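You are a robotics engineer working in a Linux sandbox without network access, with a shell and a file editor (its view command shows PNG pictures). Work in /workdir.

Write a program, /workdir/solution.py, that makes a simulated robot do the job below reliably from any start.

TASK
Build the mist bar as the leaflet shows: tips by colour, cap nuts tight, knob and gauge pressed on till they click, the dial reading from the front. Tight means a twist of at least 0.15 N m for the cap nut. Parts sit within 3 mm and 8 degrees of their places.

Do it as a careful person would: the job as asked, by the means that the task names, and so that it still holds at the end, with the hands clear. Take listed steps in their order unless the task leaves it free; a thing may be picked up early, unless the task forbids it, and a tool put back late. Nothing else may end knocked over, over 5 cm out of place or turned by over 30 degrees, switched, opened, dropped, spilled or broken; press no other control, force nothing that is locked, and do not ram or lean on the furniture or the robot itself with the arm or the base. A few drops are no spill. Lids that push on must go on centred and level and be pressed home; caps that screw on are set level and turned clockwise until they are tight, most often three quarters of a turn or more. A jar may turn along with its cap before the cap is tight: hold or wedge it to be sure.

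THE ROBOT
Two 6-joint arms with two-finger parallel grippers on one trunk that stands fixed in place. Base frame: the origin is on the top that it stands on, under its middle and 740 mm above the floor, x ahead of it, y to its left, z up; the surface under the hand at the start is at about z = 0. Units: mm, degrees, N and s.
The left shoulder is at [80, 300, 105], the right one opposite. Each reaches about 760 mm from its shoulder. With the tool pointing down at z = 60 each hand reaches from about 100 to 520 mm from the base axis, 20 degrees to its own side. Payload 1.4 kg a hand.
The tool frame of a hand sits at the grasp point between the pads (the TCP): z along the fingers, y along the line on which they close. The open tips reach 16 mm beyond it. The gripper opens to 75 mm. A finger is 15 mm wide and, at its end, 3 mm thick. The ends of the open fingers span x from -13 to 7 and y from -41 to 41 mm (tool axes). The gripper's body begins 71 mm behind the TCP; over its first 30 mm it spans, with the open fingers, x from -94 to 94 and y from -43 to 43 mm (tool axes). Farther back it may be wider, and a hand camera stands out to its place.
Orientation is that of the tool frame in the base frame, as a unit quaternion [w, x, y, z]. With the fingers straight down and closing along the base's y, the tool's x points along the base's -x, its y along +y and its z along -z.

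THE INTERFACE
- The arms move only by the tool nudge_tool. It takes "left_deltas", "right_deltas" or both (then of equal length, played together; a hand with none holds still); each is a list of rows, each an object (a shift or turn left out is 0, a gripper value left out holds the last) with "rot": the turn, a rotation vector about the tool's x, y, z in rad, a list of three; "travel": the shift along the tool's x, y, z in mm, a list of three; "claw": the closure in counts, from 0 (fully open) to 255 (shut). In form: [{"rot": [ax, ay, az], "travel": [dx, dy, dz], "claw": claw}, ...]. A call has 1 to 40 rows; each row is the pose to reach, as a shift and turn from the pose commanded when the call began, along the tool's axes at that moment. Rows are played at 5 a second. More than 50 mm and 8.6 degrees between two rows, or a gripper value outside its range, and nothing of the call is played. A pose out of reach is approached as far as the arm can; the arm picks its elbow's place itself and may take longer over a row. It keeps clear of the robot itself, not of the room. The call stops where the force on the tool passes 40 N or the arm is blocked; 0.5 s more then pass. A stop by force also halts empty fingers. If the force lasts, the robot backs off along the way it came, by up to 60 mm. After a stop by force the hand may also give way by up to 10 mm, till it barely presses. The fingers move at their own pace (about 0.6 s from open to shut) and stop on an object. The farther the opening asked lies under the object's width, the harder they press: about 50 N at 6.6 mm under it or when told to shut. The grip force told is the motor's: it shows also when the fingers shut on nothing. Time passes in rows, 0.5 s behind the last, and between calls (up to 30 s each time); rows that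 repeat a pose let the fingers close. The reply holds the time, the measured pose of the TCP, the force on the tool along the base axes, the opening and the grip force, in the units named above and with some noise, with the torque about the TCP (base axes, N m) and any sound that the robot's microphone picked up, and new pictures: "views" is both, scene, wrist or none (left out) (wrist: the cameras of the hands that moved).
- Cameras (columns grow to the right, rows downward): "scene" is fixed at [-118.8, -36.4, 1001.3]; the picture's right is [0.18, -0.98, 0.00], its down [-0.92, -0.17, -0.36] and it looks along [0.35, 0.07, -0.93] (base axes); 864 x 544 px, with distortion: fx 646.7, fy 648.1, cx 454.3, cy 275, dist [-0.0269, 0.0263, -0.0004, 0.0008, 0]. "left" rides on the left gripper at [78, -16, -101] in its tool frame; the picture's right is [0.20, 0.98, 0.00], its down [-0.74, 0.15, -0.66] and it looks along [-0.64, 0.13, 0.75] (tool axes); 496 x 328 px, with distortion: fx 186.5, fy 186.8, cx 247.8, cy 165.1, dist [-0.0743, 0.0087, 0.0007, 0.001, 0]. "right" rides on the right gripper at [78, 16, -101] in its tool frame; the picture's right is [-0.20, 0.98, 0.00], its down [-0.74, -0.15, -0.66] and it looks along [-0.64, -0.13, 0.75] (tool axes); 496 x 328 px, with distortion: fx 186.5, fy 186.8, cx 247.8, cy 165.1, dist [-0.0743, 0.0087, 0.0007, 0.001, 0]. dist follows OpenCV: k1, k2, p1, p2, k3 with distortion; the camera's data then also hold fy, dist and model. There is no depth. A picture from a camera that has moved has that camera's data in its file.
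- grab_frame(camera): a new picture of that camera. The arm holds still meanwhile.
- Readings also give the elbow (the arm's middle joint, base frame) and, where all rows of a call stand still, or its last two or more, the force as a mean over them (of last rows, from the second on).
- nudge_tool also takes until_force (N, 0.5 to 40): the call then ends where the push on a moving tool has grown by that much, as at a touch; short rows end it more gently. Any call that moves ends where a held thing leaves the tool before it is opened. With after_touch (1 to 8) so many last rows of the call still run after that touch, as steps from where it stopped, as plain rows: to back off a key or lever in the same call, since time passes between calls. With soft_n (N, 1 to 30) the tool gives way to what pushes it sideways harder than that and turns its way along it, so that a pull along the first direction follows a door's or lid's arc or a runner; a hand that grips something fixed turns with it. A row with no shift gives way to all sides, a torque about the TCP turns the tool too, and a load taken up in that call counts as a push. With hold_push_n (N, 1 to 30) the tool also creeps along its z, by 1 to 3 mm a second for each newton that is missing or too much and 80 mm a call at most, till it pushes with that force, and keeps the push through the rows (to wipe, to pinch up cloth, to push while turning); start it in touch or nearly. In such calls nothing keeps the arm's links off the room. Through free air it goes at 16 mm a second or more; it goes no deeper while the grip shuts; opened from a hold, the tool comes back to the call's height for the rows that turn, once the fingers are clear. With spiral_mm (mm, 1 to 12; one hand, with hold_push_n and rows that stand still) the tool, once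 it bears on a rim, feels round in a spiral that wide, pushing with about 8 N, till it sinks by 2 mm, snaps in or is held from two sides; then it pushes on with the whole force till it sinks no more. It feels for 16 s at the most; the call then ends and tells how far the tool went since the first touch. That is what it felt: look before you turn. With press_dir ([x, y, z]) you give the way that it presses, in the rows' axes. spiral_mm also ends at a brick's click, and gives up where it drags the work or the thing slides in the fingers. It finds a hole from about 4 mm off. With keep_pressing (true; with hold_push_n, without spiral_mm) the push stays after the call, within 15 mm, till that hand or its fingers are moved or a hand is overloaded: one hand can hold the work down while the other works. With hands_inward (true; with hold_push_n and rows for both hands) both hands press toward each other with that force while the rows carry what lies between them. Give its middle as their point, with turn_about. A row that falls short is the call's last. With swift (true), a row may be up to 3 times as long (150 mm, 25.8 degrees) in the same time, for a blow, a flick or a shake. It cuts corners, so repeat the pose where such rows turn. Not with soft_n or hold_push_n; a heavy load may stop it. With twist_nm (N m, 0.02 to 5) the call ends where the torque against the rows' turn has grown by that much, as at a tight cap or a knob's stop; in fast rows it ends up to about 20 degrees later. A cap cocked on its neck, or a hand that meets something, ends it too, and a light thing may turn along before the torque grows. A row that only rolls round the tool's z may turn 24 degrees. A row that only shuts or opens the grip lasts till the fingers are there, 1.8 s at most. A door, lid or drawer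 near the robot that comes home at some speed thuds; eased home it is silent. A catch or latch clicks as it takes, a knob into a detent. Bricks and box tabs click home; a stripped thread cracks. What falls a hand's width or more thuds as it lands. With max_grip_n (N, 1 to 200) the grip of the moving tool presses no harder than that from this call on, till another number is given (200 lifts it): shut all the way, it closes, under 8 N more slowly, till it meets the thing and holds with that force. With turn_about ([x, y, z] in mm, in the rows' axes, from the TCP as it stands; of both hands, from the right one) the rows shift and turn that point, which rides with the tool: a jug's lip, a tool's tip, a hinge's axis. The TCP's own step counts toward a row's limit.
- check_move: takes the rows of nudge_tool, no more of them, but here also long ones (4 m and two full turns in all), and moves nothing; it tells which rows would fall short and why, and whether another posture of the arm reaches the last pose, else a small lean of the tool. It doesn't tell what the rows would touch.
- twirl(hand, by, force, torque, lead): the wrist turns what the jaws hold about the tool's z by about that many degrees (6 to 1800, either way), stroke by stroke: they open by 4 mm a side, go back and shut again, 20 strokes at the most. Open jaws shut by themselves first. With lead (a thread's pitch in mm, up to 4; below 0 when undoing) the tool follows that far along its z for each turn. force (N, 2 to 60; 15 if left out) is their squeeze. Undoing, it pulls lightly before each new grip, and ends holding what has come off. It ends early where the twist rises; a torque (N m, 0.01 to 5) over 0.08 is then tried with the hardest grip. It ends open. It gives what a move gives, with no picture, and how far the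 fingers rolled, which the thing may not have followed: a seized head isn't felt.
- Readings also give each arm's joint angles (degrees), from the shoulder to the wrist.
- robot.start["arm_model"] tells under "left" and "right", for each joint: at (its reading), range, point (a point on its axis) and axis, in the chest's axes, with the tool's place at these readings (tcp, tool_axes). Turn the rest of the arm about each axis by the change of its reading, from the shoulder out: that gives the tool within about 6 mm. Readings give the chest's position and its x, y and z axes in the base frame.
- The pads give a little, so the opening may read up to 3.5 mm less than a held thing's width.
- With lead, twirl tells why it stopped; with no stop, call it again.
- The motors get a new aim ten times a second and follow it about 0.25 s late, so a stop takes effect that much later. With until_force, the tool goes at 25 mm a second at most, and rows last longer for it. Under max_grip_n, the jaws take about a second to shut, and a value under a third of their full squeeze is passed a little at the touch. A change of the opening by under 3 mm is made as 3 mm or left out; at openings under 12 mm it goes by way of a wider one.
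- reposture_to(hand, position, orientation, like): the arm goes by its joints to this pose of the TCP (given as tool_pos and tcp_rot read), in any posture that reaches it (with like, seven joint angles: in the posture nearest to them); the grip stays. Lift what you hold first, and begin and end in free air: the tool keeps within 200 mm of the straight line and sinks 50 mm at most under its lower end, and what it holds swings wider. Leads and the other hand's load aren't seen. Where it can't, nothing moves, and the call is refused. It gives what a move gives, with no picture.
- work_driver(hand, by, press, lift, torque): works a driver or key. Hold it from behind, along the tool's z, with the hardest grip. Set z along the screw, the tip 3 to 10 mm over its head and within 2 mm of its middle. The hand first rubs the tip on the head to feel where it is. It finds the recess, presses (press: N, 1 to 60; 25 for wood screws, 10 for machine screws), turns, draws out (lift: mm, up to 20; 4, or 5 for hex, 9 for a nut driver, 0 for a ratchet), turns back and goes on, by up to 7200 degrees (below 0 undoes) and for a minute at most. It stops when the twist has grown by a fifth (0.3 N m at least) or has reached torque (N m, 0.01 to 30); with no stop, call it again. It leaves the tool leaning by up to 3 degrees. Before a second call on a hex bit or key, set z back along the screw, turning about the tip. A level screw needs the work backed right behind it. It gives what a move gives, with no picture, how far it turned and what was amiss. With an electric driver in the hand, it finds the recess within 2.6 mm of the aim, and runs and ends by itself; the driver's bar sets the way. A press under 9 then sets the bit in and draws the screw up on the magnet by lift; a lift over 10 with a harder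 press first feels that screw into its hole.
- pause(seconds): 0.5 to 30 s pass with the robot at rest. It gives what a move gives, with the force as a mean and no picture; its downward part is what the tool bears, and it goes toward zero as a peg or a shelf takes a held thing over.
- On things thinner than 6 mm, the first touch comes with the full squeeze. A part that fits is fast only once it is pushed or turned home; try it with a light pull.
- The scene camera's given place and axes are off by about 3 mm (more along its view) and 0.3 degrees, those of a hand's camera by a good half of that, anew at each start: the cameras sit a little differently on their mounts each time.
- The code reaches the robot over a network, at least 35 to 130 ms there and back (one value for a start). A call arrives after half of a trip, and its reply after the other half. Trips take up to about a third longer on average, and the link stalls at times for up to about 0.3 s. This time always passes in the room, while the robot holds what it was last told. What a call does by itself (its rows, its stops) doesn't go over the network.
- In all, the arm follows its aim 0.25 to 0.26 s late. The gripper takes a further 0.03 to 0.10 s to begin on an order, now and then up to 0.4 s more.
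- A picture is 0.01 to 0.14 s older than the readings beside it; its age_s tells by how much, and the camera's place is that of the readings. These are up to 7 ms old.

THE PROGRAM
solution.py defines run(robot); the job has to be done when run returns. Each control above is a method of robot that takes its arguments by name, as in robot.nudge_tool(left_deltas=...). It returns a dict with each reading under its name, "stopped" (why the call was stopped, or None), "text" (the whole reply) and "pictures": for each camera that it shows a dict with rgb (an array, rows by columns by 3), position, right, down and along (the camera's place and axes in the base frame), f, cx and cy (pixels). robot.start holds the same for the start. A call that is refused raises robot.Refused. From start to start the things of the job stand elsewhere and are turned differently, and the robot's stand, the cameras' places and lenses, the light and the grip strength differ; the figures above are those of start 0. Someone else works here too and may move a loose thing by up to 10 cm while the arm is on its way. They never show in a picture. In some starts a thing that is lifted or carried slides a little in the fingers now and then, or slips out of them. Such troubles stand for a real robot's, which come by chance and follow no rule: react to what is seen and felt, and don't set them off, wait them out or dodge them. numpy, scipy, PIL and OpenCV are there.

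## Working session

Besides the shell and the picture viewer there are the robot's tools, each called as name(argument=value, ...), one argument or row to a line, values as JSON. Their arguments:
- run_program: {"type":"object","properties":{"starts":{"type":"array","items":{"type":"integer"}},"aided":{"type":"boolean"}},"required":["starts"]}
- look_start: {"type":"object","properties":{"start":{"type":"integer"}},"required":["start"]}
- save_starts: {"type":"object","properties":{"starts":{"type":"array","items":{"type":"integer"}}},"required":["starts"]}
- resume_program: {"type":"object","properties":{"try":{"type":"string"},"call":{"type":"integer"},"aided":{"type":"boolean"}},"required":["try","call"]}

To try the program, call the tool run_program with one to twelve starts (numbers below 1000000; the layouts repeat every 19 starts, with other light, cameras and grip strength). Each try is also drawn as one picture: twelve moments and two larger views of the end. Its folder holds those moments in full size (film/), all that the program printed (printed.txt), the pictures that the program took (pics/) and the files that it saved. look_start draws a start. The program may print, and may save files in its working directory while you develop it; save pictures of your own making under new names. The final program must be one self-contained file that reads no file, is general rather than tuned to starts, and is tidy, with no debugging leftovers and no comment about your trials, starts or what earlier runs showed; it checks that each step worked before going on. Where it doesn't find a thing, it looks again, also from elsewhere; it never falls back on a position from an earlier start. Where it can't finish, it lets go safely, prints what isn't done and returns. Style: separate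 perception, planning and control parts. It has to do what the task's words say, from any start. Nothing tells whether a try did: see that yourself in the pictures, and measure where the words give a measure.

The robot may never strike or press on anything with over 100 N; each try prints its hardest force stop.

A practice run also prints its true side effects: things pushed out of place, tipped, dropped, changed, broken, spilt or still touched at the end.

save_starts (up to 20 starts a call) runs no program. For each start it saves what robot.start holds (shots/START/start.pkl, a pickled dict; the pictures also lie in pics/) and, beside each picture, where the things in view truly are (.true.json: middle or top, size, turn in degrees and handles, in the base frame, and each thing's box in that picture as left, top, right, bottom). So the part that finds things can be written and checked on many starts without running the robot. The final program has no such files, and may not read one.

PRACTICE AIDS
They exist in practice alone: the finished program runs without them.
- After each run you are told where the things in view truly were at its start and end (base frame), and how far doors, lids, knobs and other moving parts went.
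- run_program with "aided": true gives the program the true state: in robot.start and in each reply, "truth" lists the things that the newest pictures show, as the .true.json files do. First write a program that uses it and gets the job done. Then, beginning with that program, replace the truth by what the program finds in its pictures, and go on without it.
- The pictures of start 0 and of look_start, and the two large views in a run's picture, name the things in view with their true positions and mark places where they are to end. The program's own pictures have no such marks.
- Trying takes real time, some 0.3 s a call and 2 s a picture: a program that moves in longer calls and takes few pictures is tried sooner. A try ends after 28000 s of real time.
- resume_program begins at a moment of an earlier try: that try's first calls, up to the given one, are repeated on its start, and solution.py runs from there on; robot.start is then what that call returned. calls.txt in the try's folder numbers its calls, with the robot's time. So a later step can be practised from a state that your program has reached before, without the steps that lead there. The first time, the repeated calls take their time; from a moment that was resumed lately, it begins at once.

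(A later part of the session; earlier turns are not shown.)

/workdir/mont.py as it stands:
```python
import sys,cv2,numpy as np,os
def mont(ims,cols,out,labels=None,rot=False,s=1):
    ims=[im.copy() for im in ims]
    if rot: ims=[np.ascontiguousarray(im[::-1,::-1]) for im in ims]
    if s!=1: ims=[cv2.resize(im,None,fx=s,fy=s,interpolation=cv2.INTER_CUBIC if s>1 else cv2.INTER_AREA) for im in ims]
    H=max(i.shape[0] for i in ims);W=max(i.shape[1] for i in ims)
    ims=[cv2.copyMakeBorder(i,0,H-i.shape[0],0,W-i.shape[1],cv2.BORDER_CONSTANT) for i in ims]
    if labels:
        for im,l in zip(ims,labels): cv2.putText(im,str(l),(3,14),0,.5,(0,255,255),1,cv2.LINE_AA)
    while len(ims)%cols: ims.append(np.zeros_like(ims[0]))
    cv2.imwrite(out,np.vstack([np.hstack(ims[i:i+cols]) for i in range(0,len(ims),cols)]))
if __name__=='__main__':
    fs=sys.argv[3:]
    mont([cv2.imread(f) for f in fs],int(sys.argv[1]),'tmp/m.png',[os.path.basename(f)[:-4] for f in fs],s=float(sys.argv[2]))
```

View /workdir/tmp/m.png

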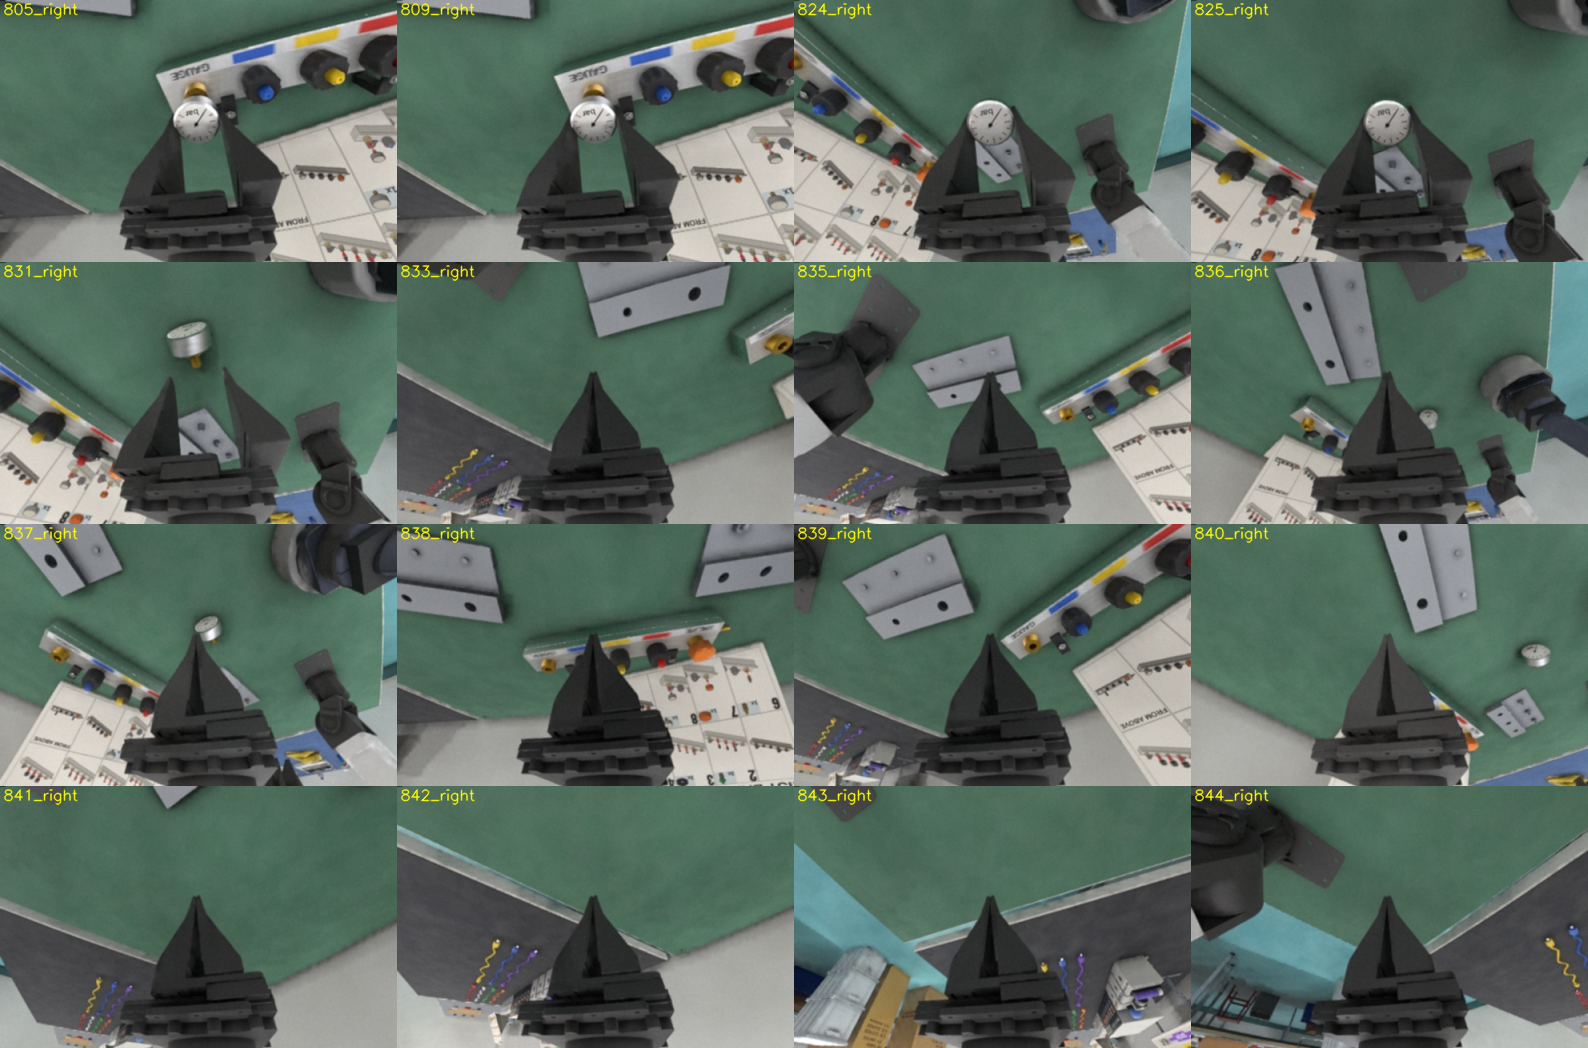

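```bash
cd /workdir; python - <<'E'
import cv2,numpy as np
from mont import mont
P='runs/045_start72/pics/'
import os
fs=[P+f for f in ['838_right.png','835_right.png','825_right.png','770_left.png','846_left.png','848_left.png']]
mont([cv2.imread(f) for f in fs],2,'tmp/m.png',[os.path.basename(f) for f in fs],rot=True,s=1.5)
E
grep -n "def " solution.py | sed -n 1,400p | awk -F'def ' '{printf "%s | ", $1 $2}' | sed 's/([^|]*//g' | fold -w 220
```

```text
33:unit| 37:wrap| 41:turn| 46:turn_vector| 50:turn_onto| 58:angle_between| 62:heading_of| 66:squared_up| 71:pose| 79:flat_pose| 83:inverse| 87:apply| 91:shifted| 97:raised| 101:moved| 106:step_between| 111:flat_distance|
 115:square_grid| 121:points_along| 128:jacobian| 140:    __init__| 156:    cast| 170:    edges| 187:    rims_of| 192:    rests| 201:    distance| 211:    __init__| 218:    cast| 226:    edges| 234:    distance| 238:    
surface| 250:box| 254:cylinder| 258:clearances| 382:gripper_solids| 403:    __init__| 418:    chain| 426:    read_tool| 429:    true_joints| 438:    drift| 442:    tool| 447:    mount| 451:    lead_for| 456:    usable_li
mits| 461:    posture_for| 470:    solve_read| 491:    solve| 522:credit_for| 531:    __init__| 541:    pixels| 551:    shows| 558:    __init__| 563:    camera| 569:    tool| 573:    eye| 576:    pixels| 579:    mm_per_p
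ixel| 582:    gripper| 587:    table_colour| 594:    colours| 604:smoothed| 611:nearest_hit| 632:outline_of| 647:edge_scores| 659:edge_offsets| 675:colour_scores| 715:    score| 719:sight| 744:match| 753:fitted| 758:    
edges_in| 779:pivot| 795:    solids| 809:adjust| 841:varied_poses| 850:mark_slopes| 862:finger_marks| 874:stripes_in| 893:patch_row_in| 905:find_bar| 922:port_marks| 942:top_view| 958:share_of| 962:read_cells| 968:best_r
ectangle| 983:find_leaflet| 990:find_boards| 992:    likelihood| 1018:    middle| 1022:    axis| 1026:    upright| 1030:    keyed| 1034:    solids| 1037:    rims| 1047:nearest_views| 1049:    clear| 1056:best_shift| 1070
:located| 1075:    sightings| 1094:look_alikes| 1101:face_brightness| 1107:socket_evidence| 1119:dial_turn| 1131:colour_spots| 1147:    __init__| 1154:    fitted| 1157:    fixed_solids| 1161:    solids| 1166:    port| 11
70:    on_table| 1174:    calibrate| 1187:    port_sightings| 1190:    bar_shift| 1200:    mouth| 1210:    refine_calibration| 1220:    find_fixtures| 1227:    missing| 1230:    find_parts| 1249:    candidates| 1265:    
add_loose| 1276:    seat_of| 1280:    seen_on| 1293:    find_on| 1303:    lost_from| 1314:    may_hold| 1323:    seats| 1327:    floor_at| 1333:    poses_at| 1342:    examine| 1344:        checked| 1365:    is_near_edge|
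 1369:    gap_under| 1379:    __init__| 1389:    corners| 1395:    swing| 1399:    fit| 1405:    follow_slip| 1409:        reading| 1429:    seen_in| 1437:    stands_at| 1459:pointing| 1465:gripper_points| 1474:hand_poin
ts| 1482:room_around| 1488:room_to_own_arm| 1497:reach_costs| 1515:pose_costs| 1528:view_costs| 1536:stances| 1545:fingertip_height| 1549:grasp_at| 1559:leaning| 1566:safe_lean| 1583:is_on_table| 1587:stands_over| 1595: 
   __init__| 1599:    distrust| 1608:    grasps| 1627:    release| 1646:    moves| 1658:    free_spots| 1673:    resting_places| 1683:    best_way| 1696:    best_choice| 1702:    next_move| 1717:    clearing_move| 1726: 
   nudge| 1756:    __init__| 1760:    next_place| 1763:    rule_out| 1767:above| 1773:route| 1791:arm_solids| 1821:    __init__| 1831:    read_camera| 1834:    take_in| 1848:    send| 1855:    tool| 1858:    strides| 186
4:    play| 1888:    relax| 1897:    hold| 1900:    look| 1906:    follow| 1917:    aim_for| 1925:    within_limits| 1928:    glide| 1937:    slopes| 1942:    inch| 1952:    wiggle| 1960:    pushing| 1964:    press| 1967
:    ease| 1971:    close| 1978:    open| 1995:view_pose| 2000:view_poses| 2007:    __init__| 2014:    hand_of| 2017:    travel| 2030:    views| 2041:    survey| 2060:    look_again| 2070:    dislodge| 2080:    park| 209
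9:    __init__| 2106:    arrive| 2110:    sighted| 2117:    track| 2125:    feel_floor| 2138:    approach| 2157:    take| 2171:    read_dial| 2179:    holding| 2182:    check_hold| 2188:    held_pose| 2195:    release_fo
r| 2207:    carry| 2219:    put_down| 2235:    let_go| 2243:    give_up| 2256:    miss| 2264:    depth| 2268:    level_axes| 2273:    touch_down| 2289:    back_off| 2295:    face_front| 2305:    engage| 2330:    sink| 23
42:    snap_home| 2352:    stroke_from| 2356:    set_on_thread| 2381:    binds_in| 2396:    screw_tight| 2407:    screw_on| 2417:    install| 2438:leaflet_steps| 2445:is_home| 2449:try_move| 2469:bring_home| 2494:do_step
| 2502:run| 
```

View /workdir/tmp/m.png

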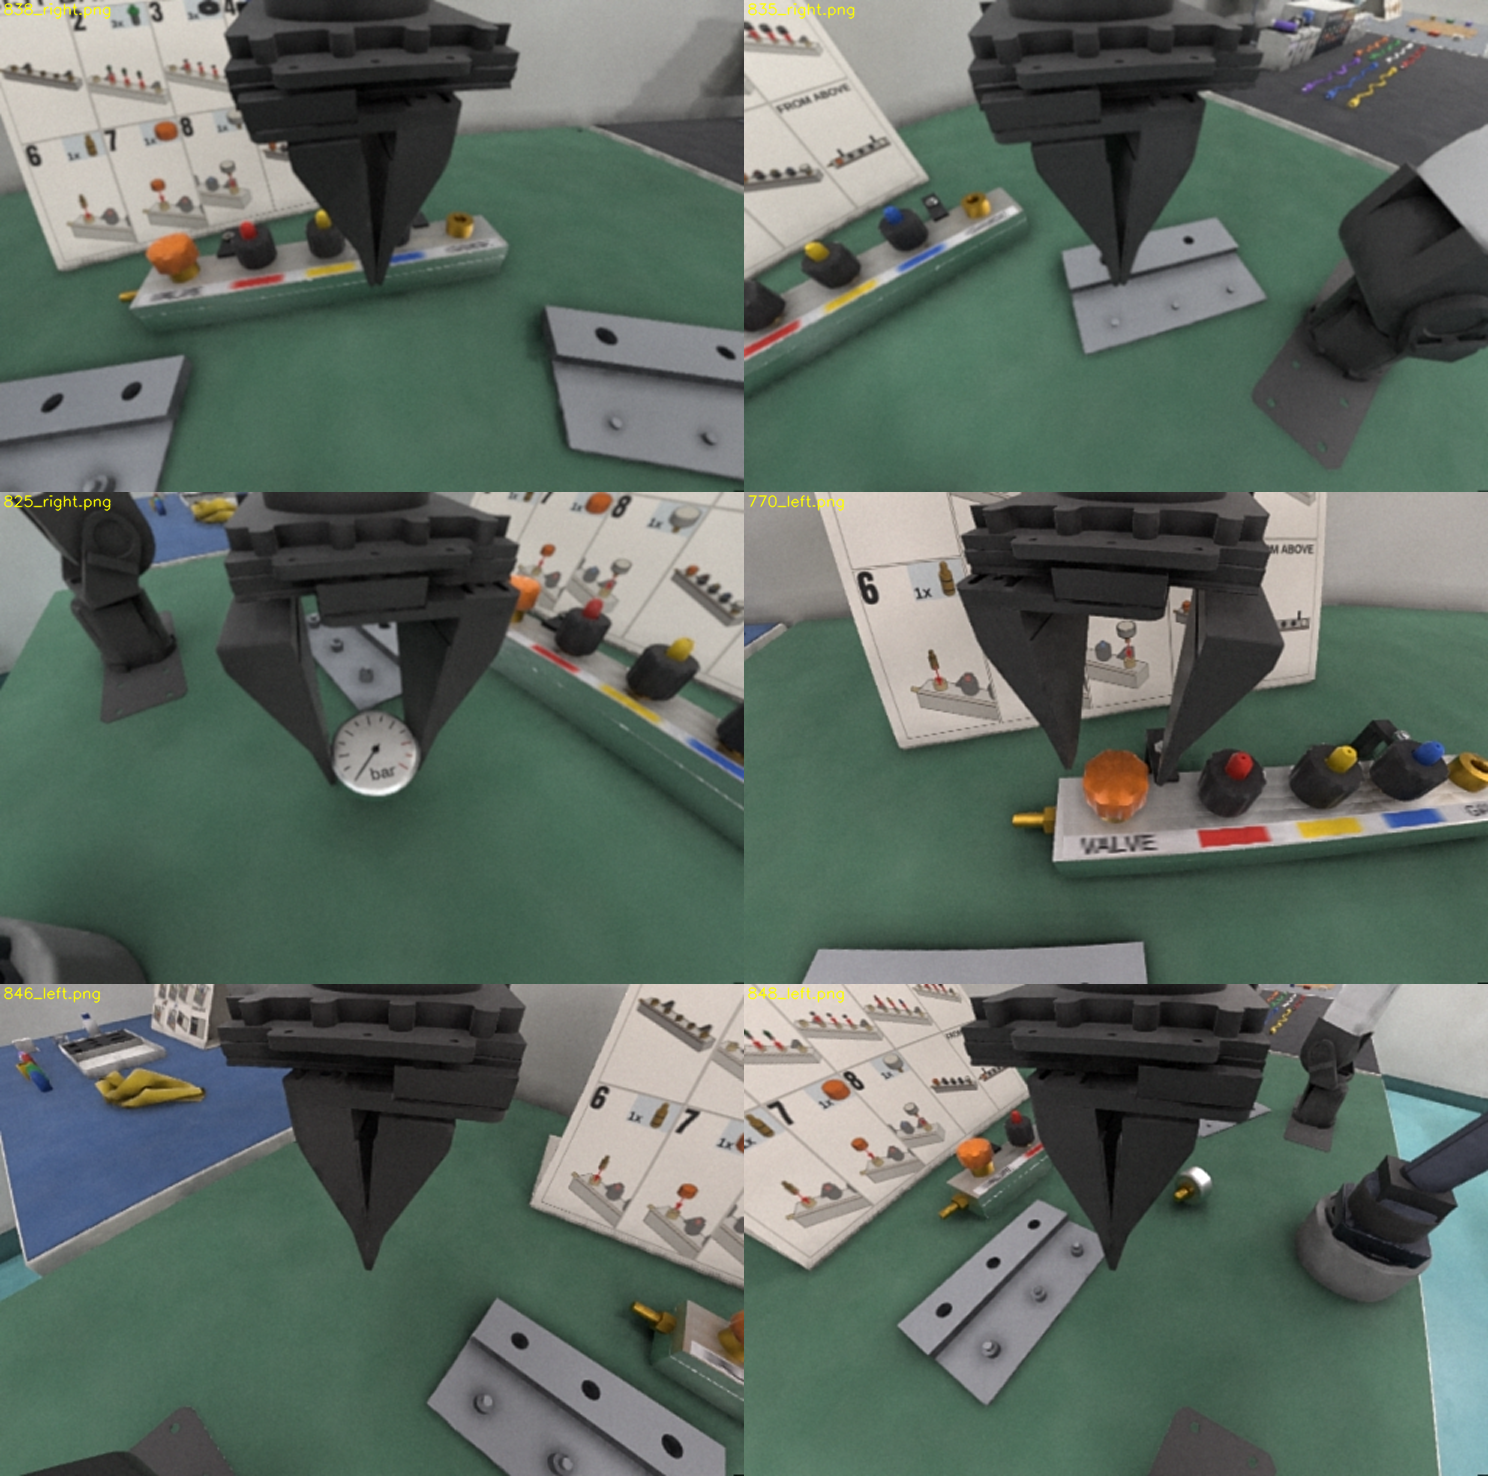

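```bash
cd /workdir; sed -n 1805,2003p solution.py
```

```text
ROWS_PER_CALL = 20
SHOULDER, WRIST = [1], [3, 4]  # the joints that lift the tool, and those that swing it sideways
JOINT_LAG = rad([0.17, 0.24, 0.2, 0.27, 0.2, 0.2])  # by which friction keeps each joint behind its aim


class Trouble(Exception):
    """A step did not go as planned."""


class Stopped(Trouble):
    """The robot ended a move early."""


class Hand:
    """One arm with its gripper and camera. All poses given to it are true poses."""

    def __init__(self, robot, side):
        self.robot, self.side = robot, side
        start, view = robot.start, robot.start["pictures"][side]
        self.arm = Arm(start["arm_model"][side], pose(start["chest position"], squared_up(start["chest axes"])), None)
        self.arm.nominal_mount = inverse(self.arm.home_tool) @ self.read_camera(view)
        self.lens, self.clicks = Lens(view), 0
        self.take_in(start)
        self.aim = self.joints

    @staticmethod
    def read_camera(view):
        return pose(view["position"], squared_up([view["right"], view["down"], view["along"]]))

    def take_in(self, reply):
        """Updates the hand's state from a reply."""
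        w, x, y, z = reply[self.side + "_tcp_rot"]
        reading = pose(reply[self.side + "_tool_pos"], Rotation.from_quat([x, y, z, w]).as_matrix())
        view = (reply.get("pictures") or {}).get(self.side)
        if view:
            reading[:3, :3] = (self.read_camera(view) @ inverse(self.arm.nominal_mount))[:3, :3]
        joints = rad(reply[self.side + "_joint angles"])[self.arm.real]
        self.joints = self.arm.solve_read(reading, joints, (joints - 0.1, joints + 0.1), 3)
        self.opening = reply[self.side + "_width"]
        self.clicks += any(sound in reply["text"].partition("heard:")[2] for sound in ("snap", "click"))
        self.reply = reply
        self.picture = Picture(view["rgb"], self.lens, self.arm, self.joints, self.opening) if view else None

    def send(self, control, **arguments):
        try:
            self.take_in(control(**arguments))
        except self.robot.Refused as refusal:
            raise Trouble(f"the robot refused a move ({refusal})") from refusal

    @property
    def tool(self):
        return self.arm.tool(self.joints)

    def strides(self, waypoints, speed):
        """How many rows each step between some joint readings takes at `speed` mm a second."""
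        tools = self.arm.read_tool(waypoints)
        turns = Rotation.from_matrix(tools[1:, :3, :3] @ np.swapaxes(tools[:-1, :3, :3], 1, 2)).magnitude()
        return np.maximum(norm(np.diff(tools[:, :3, 3], axis=0), axis=1) / (0.2 * speed), turns / rad(7)) + 1e-9

    def play(self, path, opening=None, look=False, **options):
        """Sends the aim along a path of joint readings, a row or more each."""
        path = np.vstack([self.aim, path])
        path = np.vstack([np.linspace(start, end, int(np.ceil(rows / 1.1)) + 1)[1:]
                          for start, end, rows in zip(path, path[1:], self.strides(path, 200))])
        for first in range(0, len(path), ROWS_PER_CALL):
            piece = path[first:first + ROWS_PER_CALL]
            steps = inverse(self.arm.read_tool(self.aim)) @ self.arm.read_tool(piece)
            rows = [{"travel": step[:3, 3].tolist(), "rot": turn_vector(step[:3, :3]).tolist()} for step in steps]
            if opening is not None:
                for row in rows:
                    row["claw"] = int(round(255 * np.clip(1 - opening / FULL_OPENING, 0, 1)))
            views = "wrist" if look and first + ROWS_PER_CALL >= len(path) else "none"
            self.send(self.robot.nudge_tool, **{self.side + "_deltas": rows}, views=views, **options)
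            self.aim = piece[-1]
            if self.reply["stopped"]:
                self.aim = self.joints
                raise Stopped(f"the {self.side} hand was {self.reply['stopped']}")
            if "out of reach" in self.reply["text"]:
                short = norm(step_between(self.tool, self.arm.tool(self.aim))[:3])
                self.relax()
                if short > 12:
                    raise Trouble(f"the {self.side} hand does not reach far enough")

    def relax(self):
        """Sets the robot's aim to where the hand is. A call that stops or falls short leaves it a little off."""
        joints = self.joints
        reading = self.arm.read_tool(joints)
        self.send(self.robot.reposture_to, hand=self.side, like=self.reply[self.side + "_joint angles"],
                  position=reading[:3, 3].tolist(),
                  orientation=np.roll(Rotation.from_matrix(reading[:3, :3]).as_quat(), 1).tolist())
        self.aim = joints

    def hold(self, rows=1, **options):
        self.play([self.aim] * rows, **options)

    def look(self):
        """A picture from where the hand is now."""
        if self.picture is None:
            self.hold(look=True)
        return self.picture

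    def follow(self, waypoints, speed=150.0, **options):
        """Goes smoothly through closely spaced joint readings, at most at `speed` mm a second."""
        waypoints = np.vstack([self.aim, self.within_limits(waypoints)])
        progress = np.r_[0, np.cumsum(self.strides(waypoints, speed))]
        pace = np.minimum(1, 0.4 + 0.3 * np.arange(500))
        paces = next(paces for paces in (np.minimum(pace[:count], pace[:count][::-1]) for count in range(1, 500))
                     if paces.sum() >= progress[-1])
        marks = np.cumsum(paces) / paces.sum() * progress[-1]
        path = np.stack([np.interp(marks, progress, joint) for joint in waypoints.T], -1)
        self.play(list(path) + [path[-1]] * options.get("look", False), **options)

    def aim_for(self, joints):
        """The aim that should bring the joints to rest at these readings, given their friction."""
        way = joints - self.joints
        lag = self.aim - self.joints
        lag = np.sign(way) * np.clip(np.sign(way) * lag, 0.5 * JOINT_LAG, 3 * JOINT_LAG)
        lag = np.where(np.abs(way) > rad(0.7), np.sign(way) * JOINT_LAG, lag)
        return self.within_limits(np.where(np.abs(way) > rad(0.04), joints + lag, self.aim))

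    def within_limits(self, joints):
        return np.clip(joints, self.arm.limits[0] + rad(0.8), self.arm.limits[1] - rad(0.8))

    def glide(self, target, speed=60.0, **options):
        """Moves the tool along a straight line."""
        start = self.tool
        step = step_between(start, target)
        shares = np.linspace(0, 1, 2 + int(norm(step[:3]) / 8 + norm(step[3:]) / 0.1))[1:]
        path = self.arm.solve(np.array([moved(start, share * step) for share in shares]),
                              np.tile(self.joints, (len(shares), 1)))
        self.follow(path + self.aim_for(path[-1]) - path[-1], speed, **options)

    def slopes(self, point):
        """For each joint, how a point that rides with the tool moves as the joint turns."""
        _, points, axes = self.arm.chain(self.arm.true_joints(self.joints, self.arm.errors))
        return np.cross(axes, point - self.arm.drift(self.arm.errors) - points)

    def inch(self, point, shift, moving, rows=1, **options):
        """Shifts a point that rides with the tool by turning only some joints. Friction keeps the others still."""
        way = np.zeros(6)
        way[moving] = np.linalg.lstsq(self.slopes(point)[moving].T, shift, rcond=None)[0]
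        low, high = self.arm.usable_limits()
        if (np.minimum(self.joints + way - low, high - self.joints - way)[moving] < rad(0.5)).any():
            return self.glide(shifted(self.tool, shift), 25, **options)
        aim = np.where(np.abs(way) > rad(0.06), self.aim_for(self.joints + way), self.joints)
        self.play([aim - way * (1 - row / rows) for row in range(1, rows + 1)], **options)

    def wiggle(self, size=rad(1.2), **options):
        """Stirs with the wrist, which works a part that has caught its hole further in."""
        angles = np.arange(0, 5 * np.pi + 0.1, np.pi / 3)
        sizes = size * np.minimum(1, (angles[-1] - angles) / (2 * np.pi))
        path = np.tile(self.aim, (len(angles), 1))
        path[:, WRIST] += sizes[:, None] * np.c_[np.cos(angles), np.sin(angles)]
        self.play(list(path), **options)

    def pushing(self, path, force):
        """The aims that make the tool push down with a force (N) along a path of joint readings."""
        return np.array([joints + self.arm.lead_for(joints, -force * Z_AXIS) for joints in path])

    def press(self, force):
        self.play(self.pushing([self.joints] * 3, force))

    def ease(self):
        """Takes the strain off the joints, so that the hand does not spring when it lets go."""
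        self.play([self.joints])

    def close(self, force):
        """Shuts the fingers with the strain taken off, as that shakes the joints free to follow their aim."""
        self.play([self.joints] * 3, opening=0, max_grip_n=force)
        for _ in range(4):
            if self.reply[self.side + "_grip_force"] < 0.4 * force:
                self.hold(2)

    def open(self, opening):
        self.hold(2, opening=opening)


# =============================================================================
# Control: going over the table and looking around
# =============================================================================

# Where the left hand looks from, as x, y, z, yaw and tilt; the right hand mirrors them.
INNER_VIEWS = [(260, 300, 135, 0, 0), (230, 120, 135, 0, 0), (200, 150, 135, -100, 0), (200, 0, 130, -90, 0),
               (260, -10, 125, 35, 8)]
OUTER_VIEWS = [(320, 0, 120, -30, 10), (340, 110, 130, 0, 0), (340, 190, 130, -85, -8), (330, 330, 135, 15, 0),
               (320, 480, 130, 10, 10), (240, 490, 135, 70, 0), (170, 420, 125, 100, 0)]
VIEW_CHANGES = [(0, 0, 0, 0, 0), (-45, 35, -10, 30, 0), (30, -35, 0, -30, 10), (-70, -20, -10, -40, -10)]
PARKED = 230, 360, 140, 20, 0


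def view_pose(hand, x, y, z, yaw, tilt):
    side = np.sign(hand.arm.base[1])
    return pose((x, side * y, z), pointing(side * rad(yaw), rad(tilt)))


def view_poses(hand, views, change):
    return [view_pose(hand, *view) for view in np.add(views, change)]
```

```bash
cd /workdir; sed -n 2004,2514p solution.py
```

```text
class Worker:
    """Moves the two hands over the table, one at a time."""

    def __init__(self, robot):
        self.hands = [Hand(robot, side) for side in ("left", "right")]
        self.scene = Scene([hand.arm for hand in self.hands])
        self.planner = Planner(self.scene, [hand.arm for hand in self.hands])
        self.busy, self.view_changes = None, itertools.cycle(VIEW_CHANGES)
        self.offered = set()  # each kind and port for which a part has been held right over that port

    def hand_of(self, arm):
        return next(hand for hand in self.hands if hand.arm is arm)

    def travel(self, hand, tool, held=(), **options):
        """Takes the hand over the things on the table to above a pose, after parking the other hand."""
        other = next(each for each in self.hands if each is not hand)
        if self.busy is other:
            self.travel(other, view_pose(other, *PARKED))
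        self.busy = hand
        if above(hand.tool, held)[2, 3] > hand.tool[2, 3] + 6:
            hand.glide(above(hand.tool, held), 100)
        solids = self.scene.solids() + arm_solids(other.arm, other.joints, other.opening)
        end = hand.arm.solve(above(tool, held))
        path = route(hand.arm, hand.joints, end, solids)
        hand.follow(path + hand.aim_for(end) - end, 200, **options)

    def views(self, hand, tools, opening=0):
        """Pictures from those of some tool poses that have room."""
        pictures = []
        for tool in tools:
            room = room_around(hand.arm, hand.arm.tool(hand.arm.solve(tool[None])), (0,), self.scene.solids())[0]
            if self.scene.on_table(tool[:3, 3], 50) and room > 15:
                with contextlib.suppress(Trouble):
                    self.travel(hand, tool, opening=opening, look=True)
                    pictures.append(hand.look())
        return pictures

    def survey(self):
        """Looks over the whole table, calibrates the arms and finds the things. Tells whether the bar was found."""
        scene, pictures = self.scene, [hand.look() for hand in self.hands]
        for change in itertools.islice(self.view_changes, len(VIEW_CHANGES)):
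            for hand in self.hands:
                tools = view_poses(hand, INNER_VIEWS, change)
                pictures += self.views(hand, tools[:1], FULL_OPENING) + self.views(hand, tools[1:2], 20)
                pictures += self.views(hand, tools[2:])
            if scene.calibrate(pictures):
                scene.leaflet = find_leaflet(top_view(pictures, 3, scene.robot_solids + scene.bar.solids()))
            for hand, order in zip(self.hands[::-1], (1, -1)):
                pictures += self.views(hand, view_poses(hand, OUTER_VIEWS[::order], change))
            if scene.calibrate(pictures) and min(scene.port_sightings(hand.arm) for hand in self.hands) >= 8:
                scene.find_fixtures(pictures)
                scene.find_parts(pictures)
                scene.refine_calibration(pictures)
                return True
        return False

    def look_again(self):
        """Forgets where the loose parts were and finds them anew, each time from other places. Returns the pictures."""
        scene, pictures = self.scene, []
        change = next(self.view_changes)
        for hand in sorted(self.hands, key=lambda hand: hand is not self.busy):
            pictures += self.views(hand, view_poses(hand, INNER_VIEWS + OUTER_VIEWS, change))
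        scene.find_fixtures(pictures)
        scene.find_parts(pictures)
        return pictures

    def dislodge(self, kind):
        """Nudges a part that the fingers can't get round out of its place, with the shut fingertips."""
        nudges = (self.planner.nudge(part) for part in self.scene.loose if part.kind is kind)
        for arm, start, end in itertools.islice(filter(None, nudges), 1):
            with contextlib.suppress(Trouble):
                self.travel(self.hand_of(arm), start, opening=0)
                self.busy.glide(start, 40)
                self.busy.glide(end, 30)
                self.busy.glide(shifted(self.busy.tool, 0.1 * step_between(end, start)[:3] + 30 * Z_AXIS))

    def park(self):
        with contextlib.suppress(Trouble):
            if self.busy:
                self.travel(self.busy, view_pose(self.busy, *PARKED))


# =============================================================================
# Control: taking a part and putting it in its place
# =============================================================================

class Handler:
    """Carries out one move of one part."""

    HOVER = 2.5          # height over a rim from which the part is aimed
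    PROBE = 5.0          # how far the aim goes under a rim; the soft arm turns that into about 3 N
    CAUGHT = 2.5         # depth under the rim that shows that the part has found its way in
    NUT_TORQUE = 0.25    # N m; well over what counts as tight
    LEAST_STROKES = 9    # quarter turns that a cap nut takes before it can be home

    def __init__(self, worker, move):
        self.worker, self.scene, self.move = worker, worker.scene, move
        self.hand, self.kind, self.hold = worker.hand_of(move.arm), move.part.kind, None
        self.view = None  # the last picture with a good view of the part where it lay

    # ---- Taking, carrying and putting down

    def arrive(self, tool, held=(), opening=None):
        self.worker.travel(self.hand, tool, held, opening=opening)
        self.hand.relax()

    def sighted(self, reach):
        """The part, where the newest good view of it shows it."""
        part, solids = self.move.part, self.scene.solids(without=self.move.part)
        if nearest_views([self.hand.look()], part.middle, solids, 1):
            self.view = self.hand.look()
        return located(part, [self.view], solids, reach) if self.view else part

    def track(self, tool, reach=6):
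        """The grasp, following the part to where the hand's camera shows it."""
        part, seen = self.move.part, self.sighted(reach)
        if seen.score < FAIR_SCORE:
            raise Trouble(f"the {self.kind.name} is not where it was")
        tool, part.pose = seen.pose @ inverse(part.pose) @ tool, seen.pose
        return tool

    def feel_floor(self, tool):
        """The grasp, corrected in height by touching what the part rests on, if the fingertips come that near to it."""
        hand, part = self.hand, self.move.part
        floor, solids = self.scene.floor_at(part.middle), self.scene.solids(without=part)
        gap = fingertip_height(tool) - floor
        if gap > 10 or room_around(hand.arm, raised(tool, 1 - gap)[None], (self.move.opening,), solids)[0] < 0.5:
            return tool
        hand.glide(raised(tool, 3 - gap), 40)
        hand.inch(hand.tool[:3, 3], (tool[2, 3] - gap - 7 - hand.tool[2, 3]) * Z_AXIS, SHOULDER, 4)
        error = np.clip(fingertip_height(hand.tool) - floor, -4, 4)
        part.pose = raised(part.pose, error)
        return raised(tool, error)

    def approach(self):
        """Brings the open fingers round the part."""
        hand = self.hand
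        self.arrive(self.move.grasp, opening=self.move.opening)
        tool = self.track(self.move.grasp)
        hand.glide(raised(tool, 22), 100, look=True)
        tool = self.feel_floor(self.track(tool))
        for attempt in range(6):
            miss = tool[:3, 3] - hand.tool[:3, 3]
            if attempt and norm(miss[:2]) < 1.2 and abs(miss[2]) < 0.7:
                break
            if norm(miss) > 4:
                hand.glide(tool, look=True)
            else:
                hand.inch(hand.tool[:3, 3], miss, SHOULDER + WRIST, look=True)
            tool = self.track(tool, 4)
        if fingertip_height(self.move.grasp) < self.scene.floor_at(tool[:3, 3]) + 1.1:
            hand.inch(hand.tool[:3, 3], -3 * Z_AXIS, SHOULDER, 2)  # a flat part is caught only right at the floor

    def take(self):
        hand, part = self.hand, self.move.part
        self.approach()
        off_peg = self.kind is SEAL and part.middle[2] < self.scene.floor_at(part.middle) + 5.5
        hand.close(LOOSE_SEAL_FORCE if off_peg else self.kind.grip.force)
        if abs(hand.opening - self.kind.grip.width + 1) > 3.5:
            raise Trouble(f"the fingers did not close on the {self.kind.name}")
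        self.hold = Hold(hand.look(), self.sighted(4))
        self.scene.loose.remove(part)
        hand.glide(raised(hand.tool, 30), 60, look=True)
        self.check_hold()
        if part.keyed:
            self.read_dial()

    def read_dial(self):
        """Takes note of how the gauge is turned in the fingers. Returns its pose."""
        frame = self.held_pose()
        spin = dial_turn([(self.hand.look(), frame)])
        self.hold.frame = self.hold.frame @ spin
        return frame @ spin

    @property
    def holding(self):
        return self.hold is not None and self.hand.opening > self.kind.grip.width / 3

    def check_hold(self):
        """Makes sure that the part is still held, and follows any slip."""
        if not self.holding:
            raise Trouble(f"the {self.kind.name} has slipped out of the fingers")
        self.hold.follow_slip(self.hand.look(), self.scene.solids())

    def held_pose(self):
        """The part's pose in the newest picture."""
        frame = self.hold.seen_in(self.hand.look(), self.scene.solids()) if self.holding else None
        if frame is None:
            raise Trouble(f"the {self.kind.name} is not seen in the fingers")
        return frame

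    def release_for(self, goals):
        """The best tool pose that brings the part, as it is held now, to one of some poses.

        On the table it is set down as near to such a pose as the arm can turn it.
        """
        planner, move, grip = self.worker.planner, self.move, inverse(self.hold.frame)
        for lean in rad(np.arange(0, 91, 15) if is_on_table(goals[0]) else [0]):
            cost, tool = min((planner.release(move.part, move.arm, grip, goal, lean) for goal in goals), key=cost_of)
            if np.isfinite(cost):
                return tool
        raise Trouble(f"the {self.kind.name} can't be set down the way it is held")

    def carry(self, goals, height):
        """Brings the part to a height above one of some poses. Returns the tool's pose for setting it there."""
        for _ in range(3):
            tool, before = self.release_for(goals), self.hold.frame
            self.arrive(raised(tool, height), [self.hold.corners()])
            self.check_hold()
            if angle_between(before[:3, 2], self.hold.frame[:3, 2]) < rad(2):
                break
        tool = shifted(tool, tool[:3, :3] @ (before - self.hold.frame)[:3, 3])
        self.hand.glide(raised(tool, height), 80, look=True)
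        return tool

    def put_down(self, goals):
        """Sets the part on the table, at one of some poses."""
        hand = self.hand
        tool = self.carry(goals, 10)
        hand.glide(raised(tool, 3), 40)
        hand.inch(hand.tool[:3, 3], (tool[2, 3] - 5 - hand.tool[2, 3]) * Z_AXIS, SHOULDER, 4)
        expected = Part(self.kind, hand.tool @ self.hold.frame)
        self.let_go()
        pictures = [hand.look()]
        hand.glide(above(hand.tool), 100, look=True)
        pictures.append(hand.look())
        part = self.scene.examine(self.kind, expected.middle, pictures, likely_axis=expected.axis)
        if part.score < FAIR_SCORE:
            raise Trouble(f"the {self.kind.name} did not stay where it was put")
        self.scene.add_loose(part, pictures)

    def let_go(self):
        """Opens the fingers, at first just enough for the part to settle between them, and draws them off."""
        self.hold = None
        self.hand.ease()
        for spare in (1.5, 8) if self.hand.opening > 2 else ():
            self.hand.open(self.kind.grip.width + spare)
        self.hand.glide(raised(self.hand.tool, 24), 60, look=True)

    def give_up(self):
        """Frees the hand after a trouble: what it still holds goes back onto the table."""
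        with contextlib.suppress(Trouble):
            self.hand.ease()
        for goals in self.worker.planner.resting_places(self.move.part) if self.holding else []:
            with contextlib.suppress(Trouble):
                if self.holding:
                    return self.put_down(goals)
        with contextlib.suppress(Trouble):
            self.let_go()

    # ---- Fitting

    def miss(self, port):
        """The part's foot, and the way from there to the middle of the rim, as the newest picture shows them."""
        frame = self.held_pose()
        mouth = self.scene.mouth(self.hand.look(), port, [(self.kind.shape, frame)])
        self.worker.offered.add((self.kind, port))
        return frame[:3, 3], mouth + self.kind.fit.entry * Z_AXIS - frame[:3, 3]

    @property
    def depth(self):
        """How far the part's foot is under the rim."""
        return self.kind.fit.entry - (self.hand.tool @ self.hold.frame)[2, 3]

    def level_axes(self):
        """Level directions along and across the camera's line of sight."""
        across = unit(self.hand.tool[:3, 1] * (1, 1, 0))
        return np.array([np.cross(across, Z_AXIS), across])

    def touch_down(self, port, aside, tolerance=0.45):
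        """Aims at the rim's middle, or `aside` it, and lowers the part till it rests."""
        hand = self.hand
        for attempt in range(8):
            foot, miss = self.miss(port)
            falling = hand.slopes(foot)[SHOULDER[0]]
            across = (miss + aside @ self.level_axes() - falling * miss[2] / falling[2]) * (1, 1, 0)
            hovering = abs(miss[2] + self.HOVER) < 1.2
            if hovering and norm(across) < tolerance * (1 + attempt / 6) or attempt == 7:
                break
            if hovering and norm(across) < 2.5:
                hand.inch(foot, across, WRIST, look=True)
            else:
                hand.inch(foot, across + (miss[2] + self.HOVER) * Z_AXIS, SHOULDER + WRIST, look=True)
        hand.inch(foot, (miss[2] - self.PROBE - 2 * (not self.hold.height_known)) * Z_AXIS, SHOULDER, 3)

    def back_off(self, port):
        """Lifts the part off the rim on which it stands, after noting how high it sits in the fingers."""
        foot, miss = self.miss(port)
        self.hold.stands_at(self.hand.look(), self.held_pose(), foot[2] + miss[2])
        self.hand.inch(foot, self.HOVER * Z_AXIS, SHOULDER, look=True)

    def face_front(self):
        """Turns the gauge about its axis till its dial reads from the front."""
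        for tolerance in rad([1.5, 2, 3, 4]):
            frame, tool = self.read_dial(), self.hand.tool
            error = wrap(heading_of(self.move.goal[:, 0]) - heading_of(frame[:, 0]))
            if abs(error) < tolerance:
                return
            self.hand.glide(moved(tool, pivot(tool, frame[:3, 3], error.clip(-0.2, 0.2) * Z_AXIS)), 40, look=True)
        raise Trouble("the dial does not come round to the front")

    def engage(self, port):
        """Gets the part started in or on its place. Tells whether that worked."""
        hand, fit = self.hand, self.kind.fit
        self.carry([self.move.goal], fit.entry - fit.seat + 10)
        hand.glide(shifted(hand.tool, self.miss(port)[1] + 5 * Z_AXIS), 40, look=True)
        if self.move.part.keyed:
            self.face_front()
        search = HoleSearch()
        for _ in range(8):
            if not self.hold.height_known:
                self.touch_down(port, np.array([0, 4.0]), 1.0)
                self.back_off(port)
            self.touch_down(port, search.next_place())
            if 0.7 < self.depth < self.CAUGHT + 1:
                hand.wiggle()
            if self.depth > self.CAUGHT:
                return True
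            search.rule_out(self.level_axes() @ -self.miss(port)[1])
            if self.depth < 0.7:
                self.back_off(port)
            else:
                hand.inch(hand.tool[:3, 3], (self.depth + self.HOVER) * Z_AXIS, SHOULDER, look=True)
        self.hold.height_known = False
        return False

    def sink(self):
        """Lowers the engaged part as far as the fingers allow."""
        hand, fit = self.hand, self.kind.fit
        for attempt in range(4):
            short = fit.entry - fit.release - self.depth
            if short < 1 + attempt / 2 or attempt > 1 and short < 0.4 * self.depth:
                return
            hand.glide(raised(hand.tool, -short - 2), 15)
            if attempt:
                hand.wiggle()
        raise Trouble(f"the {self.kind.name} jams")

    def snap_home(self, clicks):
        """Presses the engaged part till the hand has heard more than so many clicks."""
        self.hand.glide(raised(self.hand.tool, self.depth + self.kind.fit.seat - self.kind.fit.entry), 15)
        for force in (5, 10, 15, 19, 23, 27, 31, 34):
            if self.hand.clicks > clicks:
                return
            self.hand.press(force)
        if self.hand.clicks == clicks:
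            raise Trouble(f"the {self.kind.name} does not click")

    def stroke_from(self, tool, axis):
        """Joint readings that turn the tool anticlockwise about the upright z of a frame."""
        return self.hand.arm.solve(np.array([axis @ flat_pose(0, 0, angle) @ inverse(axis) @ tool for angle in STROKE]))

    def set_on_thread(self, port):
        """Lowers the cap nut over the tip and turns it backward, so that it drops onto its thread.

        Returns the joint readings of that backward stroke.
        """
        hand, fit = self.hand, self.kind.fit
        self.carry([self.move.goal], fit.entry - fit.seat + 32)
        for height in (28, 12, 3):
            hand.glide(shifted(hand.tool, self.miss(port)[1] + height * Z_AXIS), 40, look=True)
        foot, miss = self.miss(port)
        axis = pose(foot + miss + (fit.release - fit.entry) * Z_AXIS)
        stroke = self.stroke_from(shifted(hand.tool, axis[:3, 3] - foot), axis)
        hand.follow(hand.pushing(stroke[:1], 2), 15)
        with contextlib.suppress(Stopped):  # once it has caught, it turns no further back
            hand.follow(hand.pushing(stroke, 2), twist_nm=self.NUT_TORQUE)
        for attempt in range(4):
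            if self.depth > self.CAUGHT + 1:
                self.hold = None
                return stroke
            if attempt:
                self.back_off(port)
                self.touch_down(port, np.zeros(2))
            hand.wiggle()
        raise Trouble("the cap nut does not drop onto its thread")

    def binds_in(self, stroke):
        """Turns the cap nut clockwise in a new grip. Tells whether it met the full torque or threw the fingers off."""
        hand = self.hand
        hand.ease()
        hand.open(self.kind.grip.width + 9)
        hand.follow(stroke[np.abs(stroke - hand.joints).sum(1).argmin():])
        hand.close(45)
        try:
            hand.follow(hand.pushing(stroke[::-1], 2), twist_nm=self.NUT_TORQUE)
        except Stopped as stop:
            if "torque" not in str(stop) and "left the tool" not in str(stop):
                raise
            return True
        return hand.reply[hand.side + "_ft_torque"][2] > self.NUT_TORQUE

    def screw_tight(self, stroke, least_strokes):
        """Turns the cap nut, stroke by stroke, till it binds twice in a row or three times in all."""
        binds = []
        for count in range(20):
            binds.append(self.binds_in(stroke[-3:] if any(binds[-1:]) else stroke) and count >= least_strokes)
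            if self.hand.opening < self.kind.grip.width / 2 and not binds[-1]:
                raise Trouble("the fingers have lost the cap nut")
            if sum(binds[-2:]) == 2 or sum(binds) == 3 or self.hand.opening < self.kind.grip.width / 2:
                return
        raise Trouble("the cap nut does not get tight")

    def screw_on(self):
        """Tightens a cap nut that stands on its port already."""
        move = self.move
        move.grasp = move.part.pose @ inverse(move.goal) @ move.release
        self.approach()
        axis = pose(move.part.pose[:3, 3])
        self.screw_tight(self.stroke_from(raised(self.hand.tool, self.kind.fit.release - axis[2, 3]), axis), 0)
        self.scene.loose.remove(move.part)
        self.let_go()

    def install(self, port):
        """Puts the part in or on a port in the way that its kind takes."""
        clicks = self.hand.clicks
        if self.kind is NUT:
            self.screw_tight(self.set_on_thread(port), self.LEAST_STROKES)
        elif not any(self.engage(port) for _ in range(2)):
            raise Trouble(f"the {self.kind.name} does not go in")
        elif self.kind in FASTENED:
            self.snap_home(clicks)
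        else:
            self.sink()
        self.let_go()


# =============================================================================
# The job
# =============================================================================

MOVES_PER_STEP = 16


def leaflet_steps(patch_colours):
    """The steps in the leaflet's order, each a kind of part and its port."""
    tips = [TIPS[colour] for colour in patch_colours]
    nozzles = [step for kinds in ([STRAINER] * 3, [SEAL] * 3, tips, [NUT] * 3) for step in zip(kinds, NOZZLE_PORTS)]
    return nozzles + [(SPOOL, VALVE_PORT), (KNOB, VALVE_PORT), (GAUGE, GAUGE_PORT)]


def is_home(part):
    return part is not None and part.pose[2, 3] < part.kind.fit.seat + 3


def try_move(worker, move, port):
    """Carries out a move. Tells whether it went as planned."""
    handler = Handler(worker, move)
    try:
        if is_on_table(move.goal):
            handler.take()
            handler.put_down([move.goal])
        elif move.part.kind is NUT and stands_over(move.part, move.goal):
            handler.screw_on()
        else:
            handler.take()
            handler.install(port)
        return True
    except Trouble as trouble:
        print(f"Trying again, as {trouble}.")
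        worker.planner.failures.append(move)
        handler.give_up()
        return False


def bring_home(worker, kind, port, later_ports):
    """Brings one part to its port, finding it anew after any trouble. Tells whether it is seen to be home."""
    scene = worker.scene
    for _ in range(MOVES_PER_STEP):
        move = worker.planner.next_move(kind, [scene.seat_of(kind, each) for each in (port, *later_ports)])
        done = move is not None and try_move(worker, move, port)
        if done and is_on_table(move.goal):
            continue
        if done and is_home(scene.seen_on(port, kind, [worker.busy.look()])):
            return True
        if move is None:
            worker.dislodge(kind)
        pictures = worker.look_again()
        if (kind, port) not in worker.offered:
            continue
        part = scene.find_on(port, kind, pictures)
        if is_home(part) and (done or kind not in FASTENED):
            return True
        if part:
            scene.loose.append(part)
        elif (lost := scene.lost_from(port, pictures)) and not do_step(worker, lost.kind, port):
            return False
    return False


def do_step(worker, kind, port, later_ports=()):
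    """Fits one part and takes note of it. Tells whether that worked."""
    done = bring_home(worker, kind, port, later_ports)
    if done:
        worker.scene.stacks[port].append(Part(kind, worker.scene.seat_of(kind, port)))
    return done


def run(robot):
    worker = Worker(robot)
    if not worker.survey():
        print("Not done: the bar was not found.")
        return
    steps, blocked = leaflet_steps(worker.scene.patch_colours), set()
    for number, (kind, port) in enumerate(steps, 1):
        later_ports = [other for each, other in steps[number:] if each is kind and other not in blocked]
        if port in blocked or not do_step(worker, kind, port, later_ports):
            blocked.add(port)
            print(f"Not done: the {kind.name} on port {port + 1} from the left.")
    worker.park()
```

```bash
cd /workdir; ls runs/044_start61; cat ok.py; grep -n -i -E "press|click|snap" runs/044_start61/log.txt | cut -c1-220 | head -30; grep -n "DEV" src/*.py | cut -c1-220 | head -60
```

```text
calls.txt
film
film.png
log.pkl
log.txt
notes.pkl
pics
printed.txt
rgb.bin
shots.png
solution.py
# judges aided dev runs from the truth in the log
import sys,glob,pickle,re,numpy as np
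for d in sorted(sum((glob.glob('runs/'+g) for g in sys.argv[1:]),[])):
    L=open(d+'/log.txt',errors='ignore').read()
    homes=re.findall(r'home\? (T\S*(?: \S+ \S+)?) ?(t\d+)? ?(z\S+)? yaw (\S+)',L)
    print(d[5:],len(homes),'homes;',len(re.findall('TROUBLE',L)),'troubles;',len(re.findall('LOOK AGAIN',L)),'looks;',[h for h in homes if h[0]=='T?' or int(h[1][1:])>4][:3],homes[-1][3])
316:  snapped before 23 yaw -38
335:  snapped before 23 yaw -90
src/e_things.py:358:            trace('   seen_on %.2f' % score, seen and '%.2f %.1f' % (seen.colour_score, lift + best_shift([seen], (0.3, 0.3, 10))[2]))  #DEV
src/e_things.py:432:            trace('   propped', kind.name, best.middle, '%.2f' % best.score, propped.middle, '%.2f' % propped.score)  #DEV
src/e_things.py:495:        trace('   slip? %.2f/%.2f' % (readings[0][0], score), step[:3] @ tool[:3, :3], '%.0f' % deg(step[3:] @ tool[:3, 1]), truth(self.kind, apply(frame, shape.middle)))  #DEV
src/g_control.py:83:                trace('  STOP', self.reply["stopped"][:90], calls())  #DEV
src/g_control.py:88:                trace('  REACH', short, [line for line in self.reply["text"].split('\n') if 'reach' in line], calls())  #DEV
src/h_skills.py:75:                trace('sightings', [scene.port_sightings(hand.arm) for hand in self.hands], 'bar yaw %.1f' % deg(heading_of(scene.bar.pose[:, 0])))  #DEV
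src/h_skills.py:96:            trace('NUDGE', yt(start), start[:3, 3], end[:3, 3], calls())  #DEV
src/i_handling.py:36:        case('track', self)  #DEV
src/i_handling.py:38:        trace('   track %.2f' % seen.score, local(self.hand, seen.middle - part.middle), truth(self.kind, seen.middle), None if self.view is self.hand.look() else 'old')  #DEV
src/i_handling.py:54:        trace('  floor', round(gap, 1), 'err %.1f' % error, hand.reply[hand.side + '_force'])  #DEV
src/i_handling.py:74:        trace('  take tries', attempt, 'miss', miss)  #DEV
src/i_handling.py:85:        case('closed', self)  #DEV
src/i_handling.py:87:        trace('  closed %.1f' % hand.opening, 'mid', apply(self.hold.frame, self.kind.shape.middle), truth(self.kind, part.middle))  #DEV
src/i_handling.py:109:        case('slip', self)  #DEV
src/i_handling.py:114:        case('held', self)  #DEV
src/i_handling.py:140:        trace('  carry', yt(tool), calls())  #DEV
src/i_handling.py:157:        trace('  put down', round(part.score, 2), part.axis, truth(self.kind, part.middle))  #DEV
src/i_handling.py:187:        self.shown = frame, mouth  #DEV
src/i_handling.py:215:        trace('   hover', attempt, local(hand, miss), 'lean %.0f' % deg(angle_between(self.shown[0][:3, 2], Z_AXIS)), truth(self.kind, apply(self.shown[0], self.kind.shape.middle) - self.shown[1] + 
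src/i_handling.py:222:        trace('   rim z %.1f' % miss[2], 'then', local(self.hand, self.miss(port)[1]), truth(self.kind, apply(self.shown[0], self.kind.shape.middle) - self.shown[1] + self.scene.port(port)[:3, 3] * 
src/i_handling.py:230:            trace('  dial %.1f' % deg(error), yaw_of(self.kind, frame[:3, 3] + 19 * Z_AXIS))  #DEV
src/i_handling.py:251:            trace('  peck %.1f' % self.depth, hand.reply[hand.side + '_force'])  #DEV
src/i_handling.py:255:            shot(self, port)  #DEV
src/i_handling.py:269:                trace('  sunk', attempt, '%.1f' % short, 'tips %.1f' % apply(hand.tool, FINGERTIP)[:, 2].min(), truth(self.kind, apply(hand.tool @ self.hold.frame, self.kind.shape.middle), hand))  #
src/i_handling.py:281:                trace('  snapped before', force, yaw_of(self.kind, self.hand.tool[:3, 3]))  #DEV
src/i_handling.py:307:            trace('  depth %.1f' % self.depth, truth(self.kind, axis[:3, 3] + 12 * Z_AXIS, hand))  #DEV
src/i_handling.py:329:            trace('   turned %.0f' % deg(hand.joints[5] - stroke[-1, 5]), hand.opening, yaw_of(self.kind, self.move.goal[:3, 3]))  #DEV
src/i_handling.py:331:        if len(stroke) < 7: trace('   short lag %.1f' % deg(hand.aim - hand.joints)[5], hand.opening, yaw_of(self.kind, self.move.goal[:3, 3]))  #DEV
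src/i_handling.py:339:            if count < 1 or count > 10: trace('  stroke', count, self.hand.tool[:3, 3], yt(self.hand.tool), truth(self.kind, self.move.goal[:3, 3] + 12 * Z_AXIS, self.hand), yaw_of(self.kind, self.m
src/j_job.py:24:    trace(move.part.kind.name, port, handler.hand.side, yt(move.grasp), yt(move.release), 'cost %.1f' % move.cost, move.part.middle, '->', move.goal[:3, 3], 'call', calls())  #DEV
src/j_job.py:37:        trace('TROUBLE', trouble, calls())  #DEV
src/j_job.py:48:        if not move: trace('NO MOVE', kind.name, [(p.middle, p.axis) for p in scene.loose if p.kind is kind])  #DEV
src/j_job.py:52:        if done: snap(worker.busy, [(kind.shape, scene.seat_of(kind, port))], scene.port(port)[:3, 3] + (0, 0, 10), 'home'); trace('  home?', truth(kind, apply(scene.seat_of(kind, port), kind.shape.middle
src/j_job.py:57:        trace('LOOK AGAIN', calls())  #DEV
```

```bash
cd /workdir; for d in runs/04[0-5]*; do if grep -q "passed its limit" $d/printed.txt 2>/dev/null; then echo $d; grep "passed its limit" $d/printed.txt | cut -c1-200; fi; done; echo; cat runs/04[3-5]*/printed.txt | cut -c1-90 | sort | uniq -c | sort -rn | head -30
```

```text
runs/045_start72
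Trying again, as the right hand was stopped in row 3 (right hand): the force on the tool passed its limit at 40 N (the readings are from after the stop); the commanded pose is now the measured one.

      4 Trying again, as forced.
      3 Trying again, as the cap nut is not where it was.
      2 Trying again, as the knob is not where it was.
      2 Trying again, as the cap nut does not drop onto its thread.
      1 Trying again, as the seal jams.
      1 Trying again, as the right hand was stopped in row 3 (right hand): the force on the tool p
```

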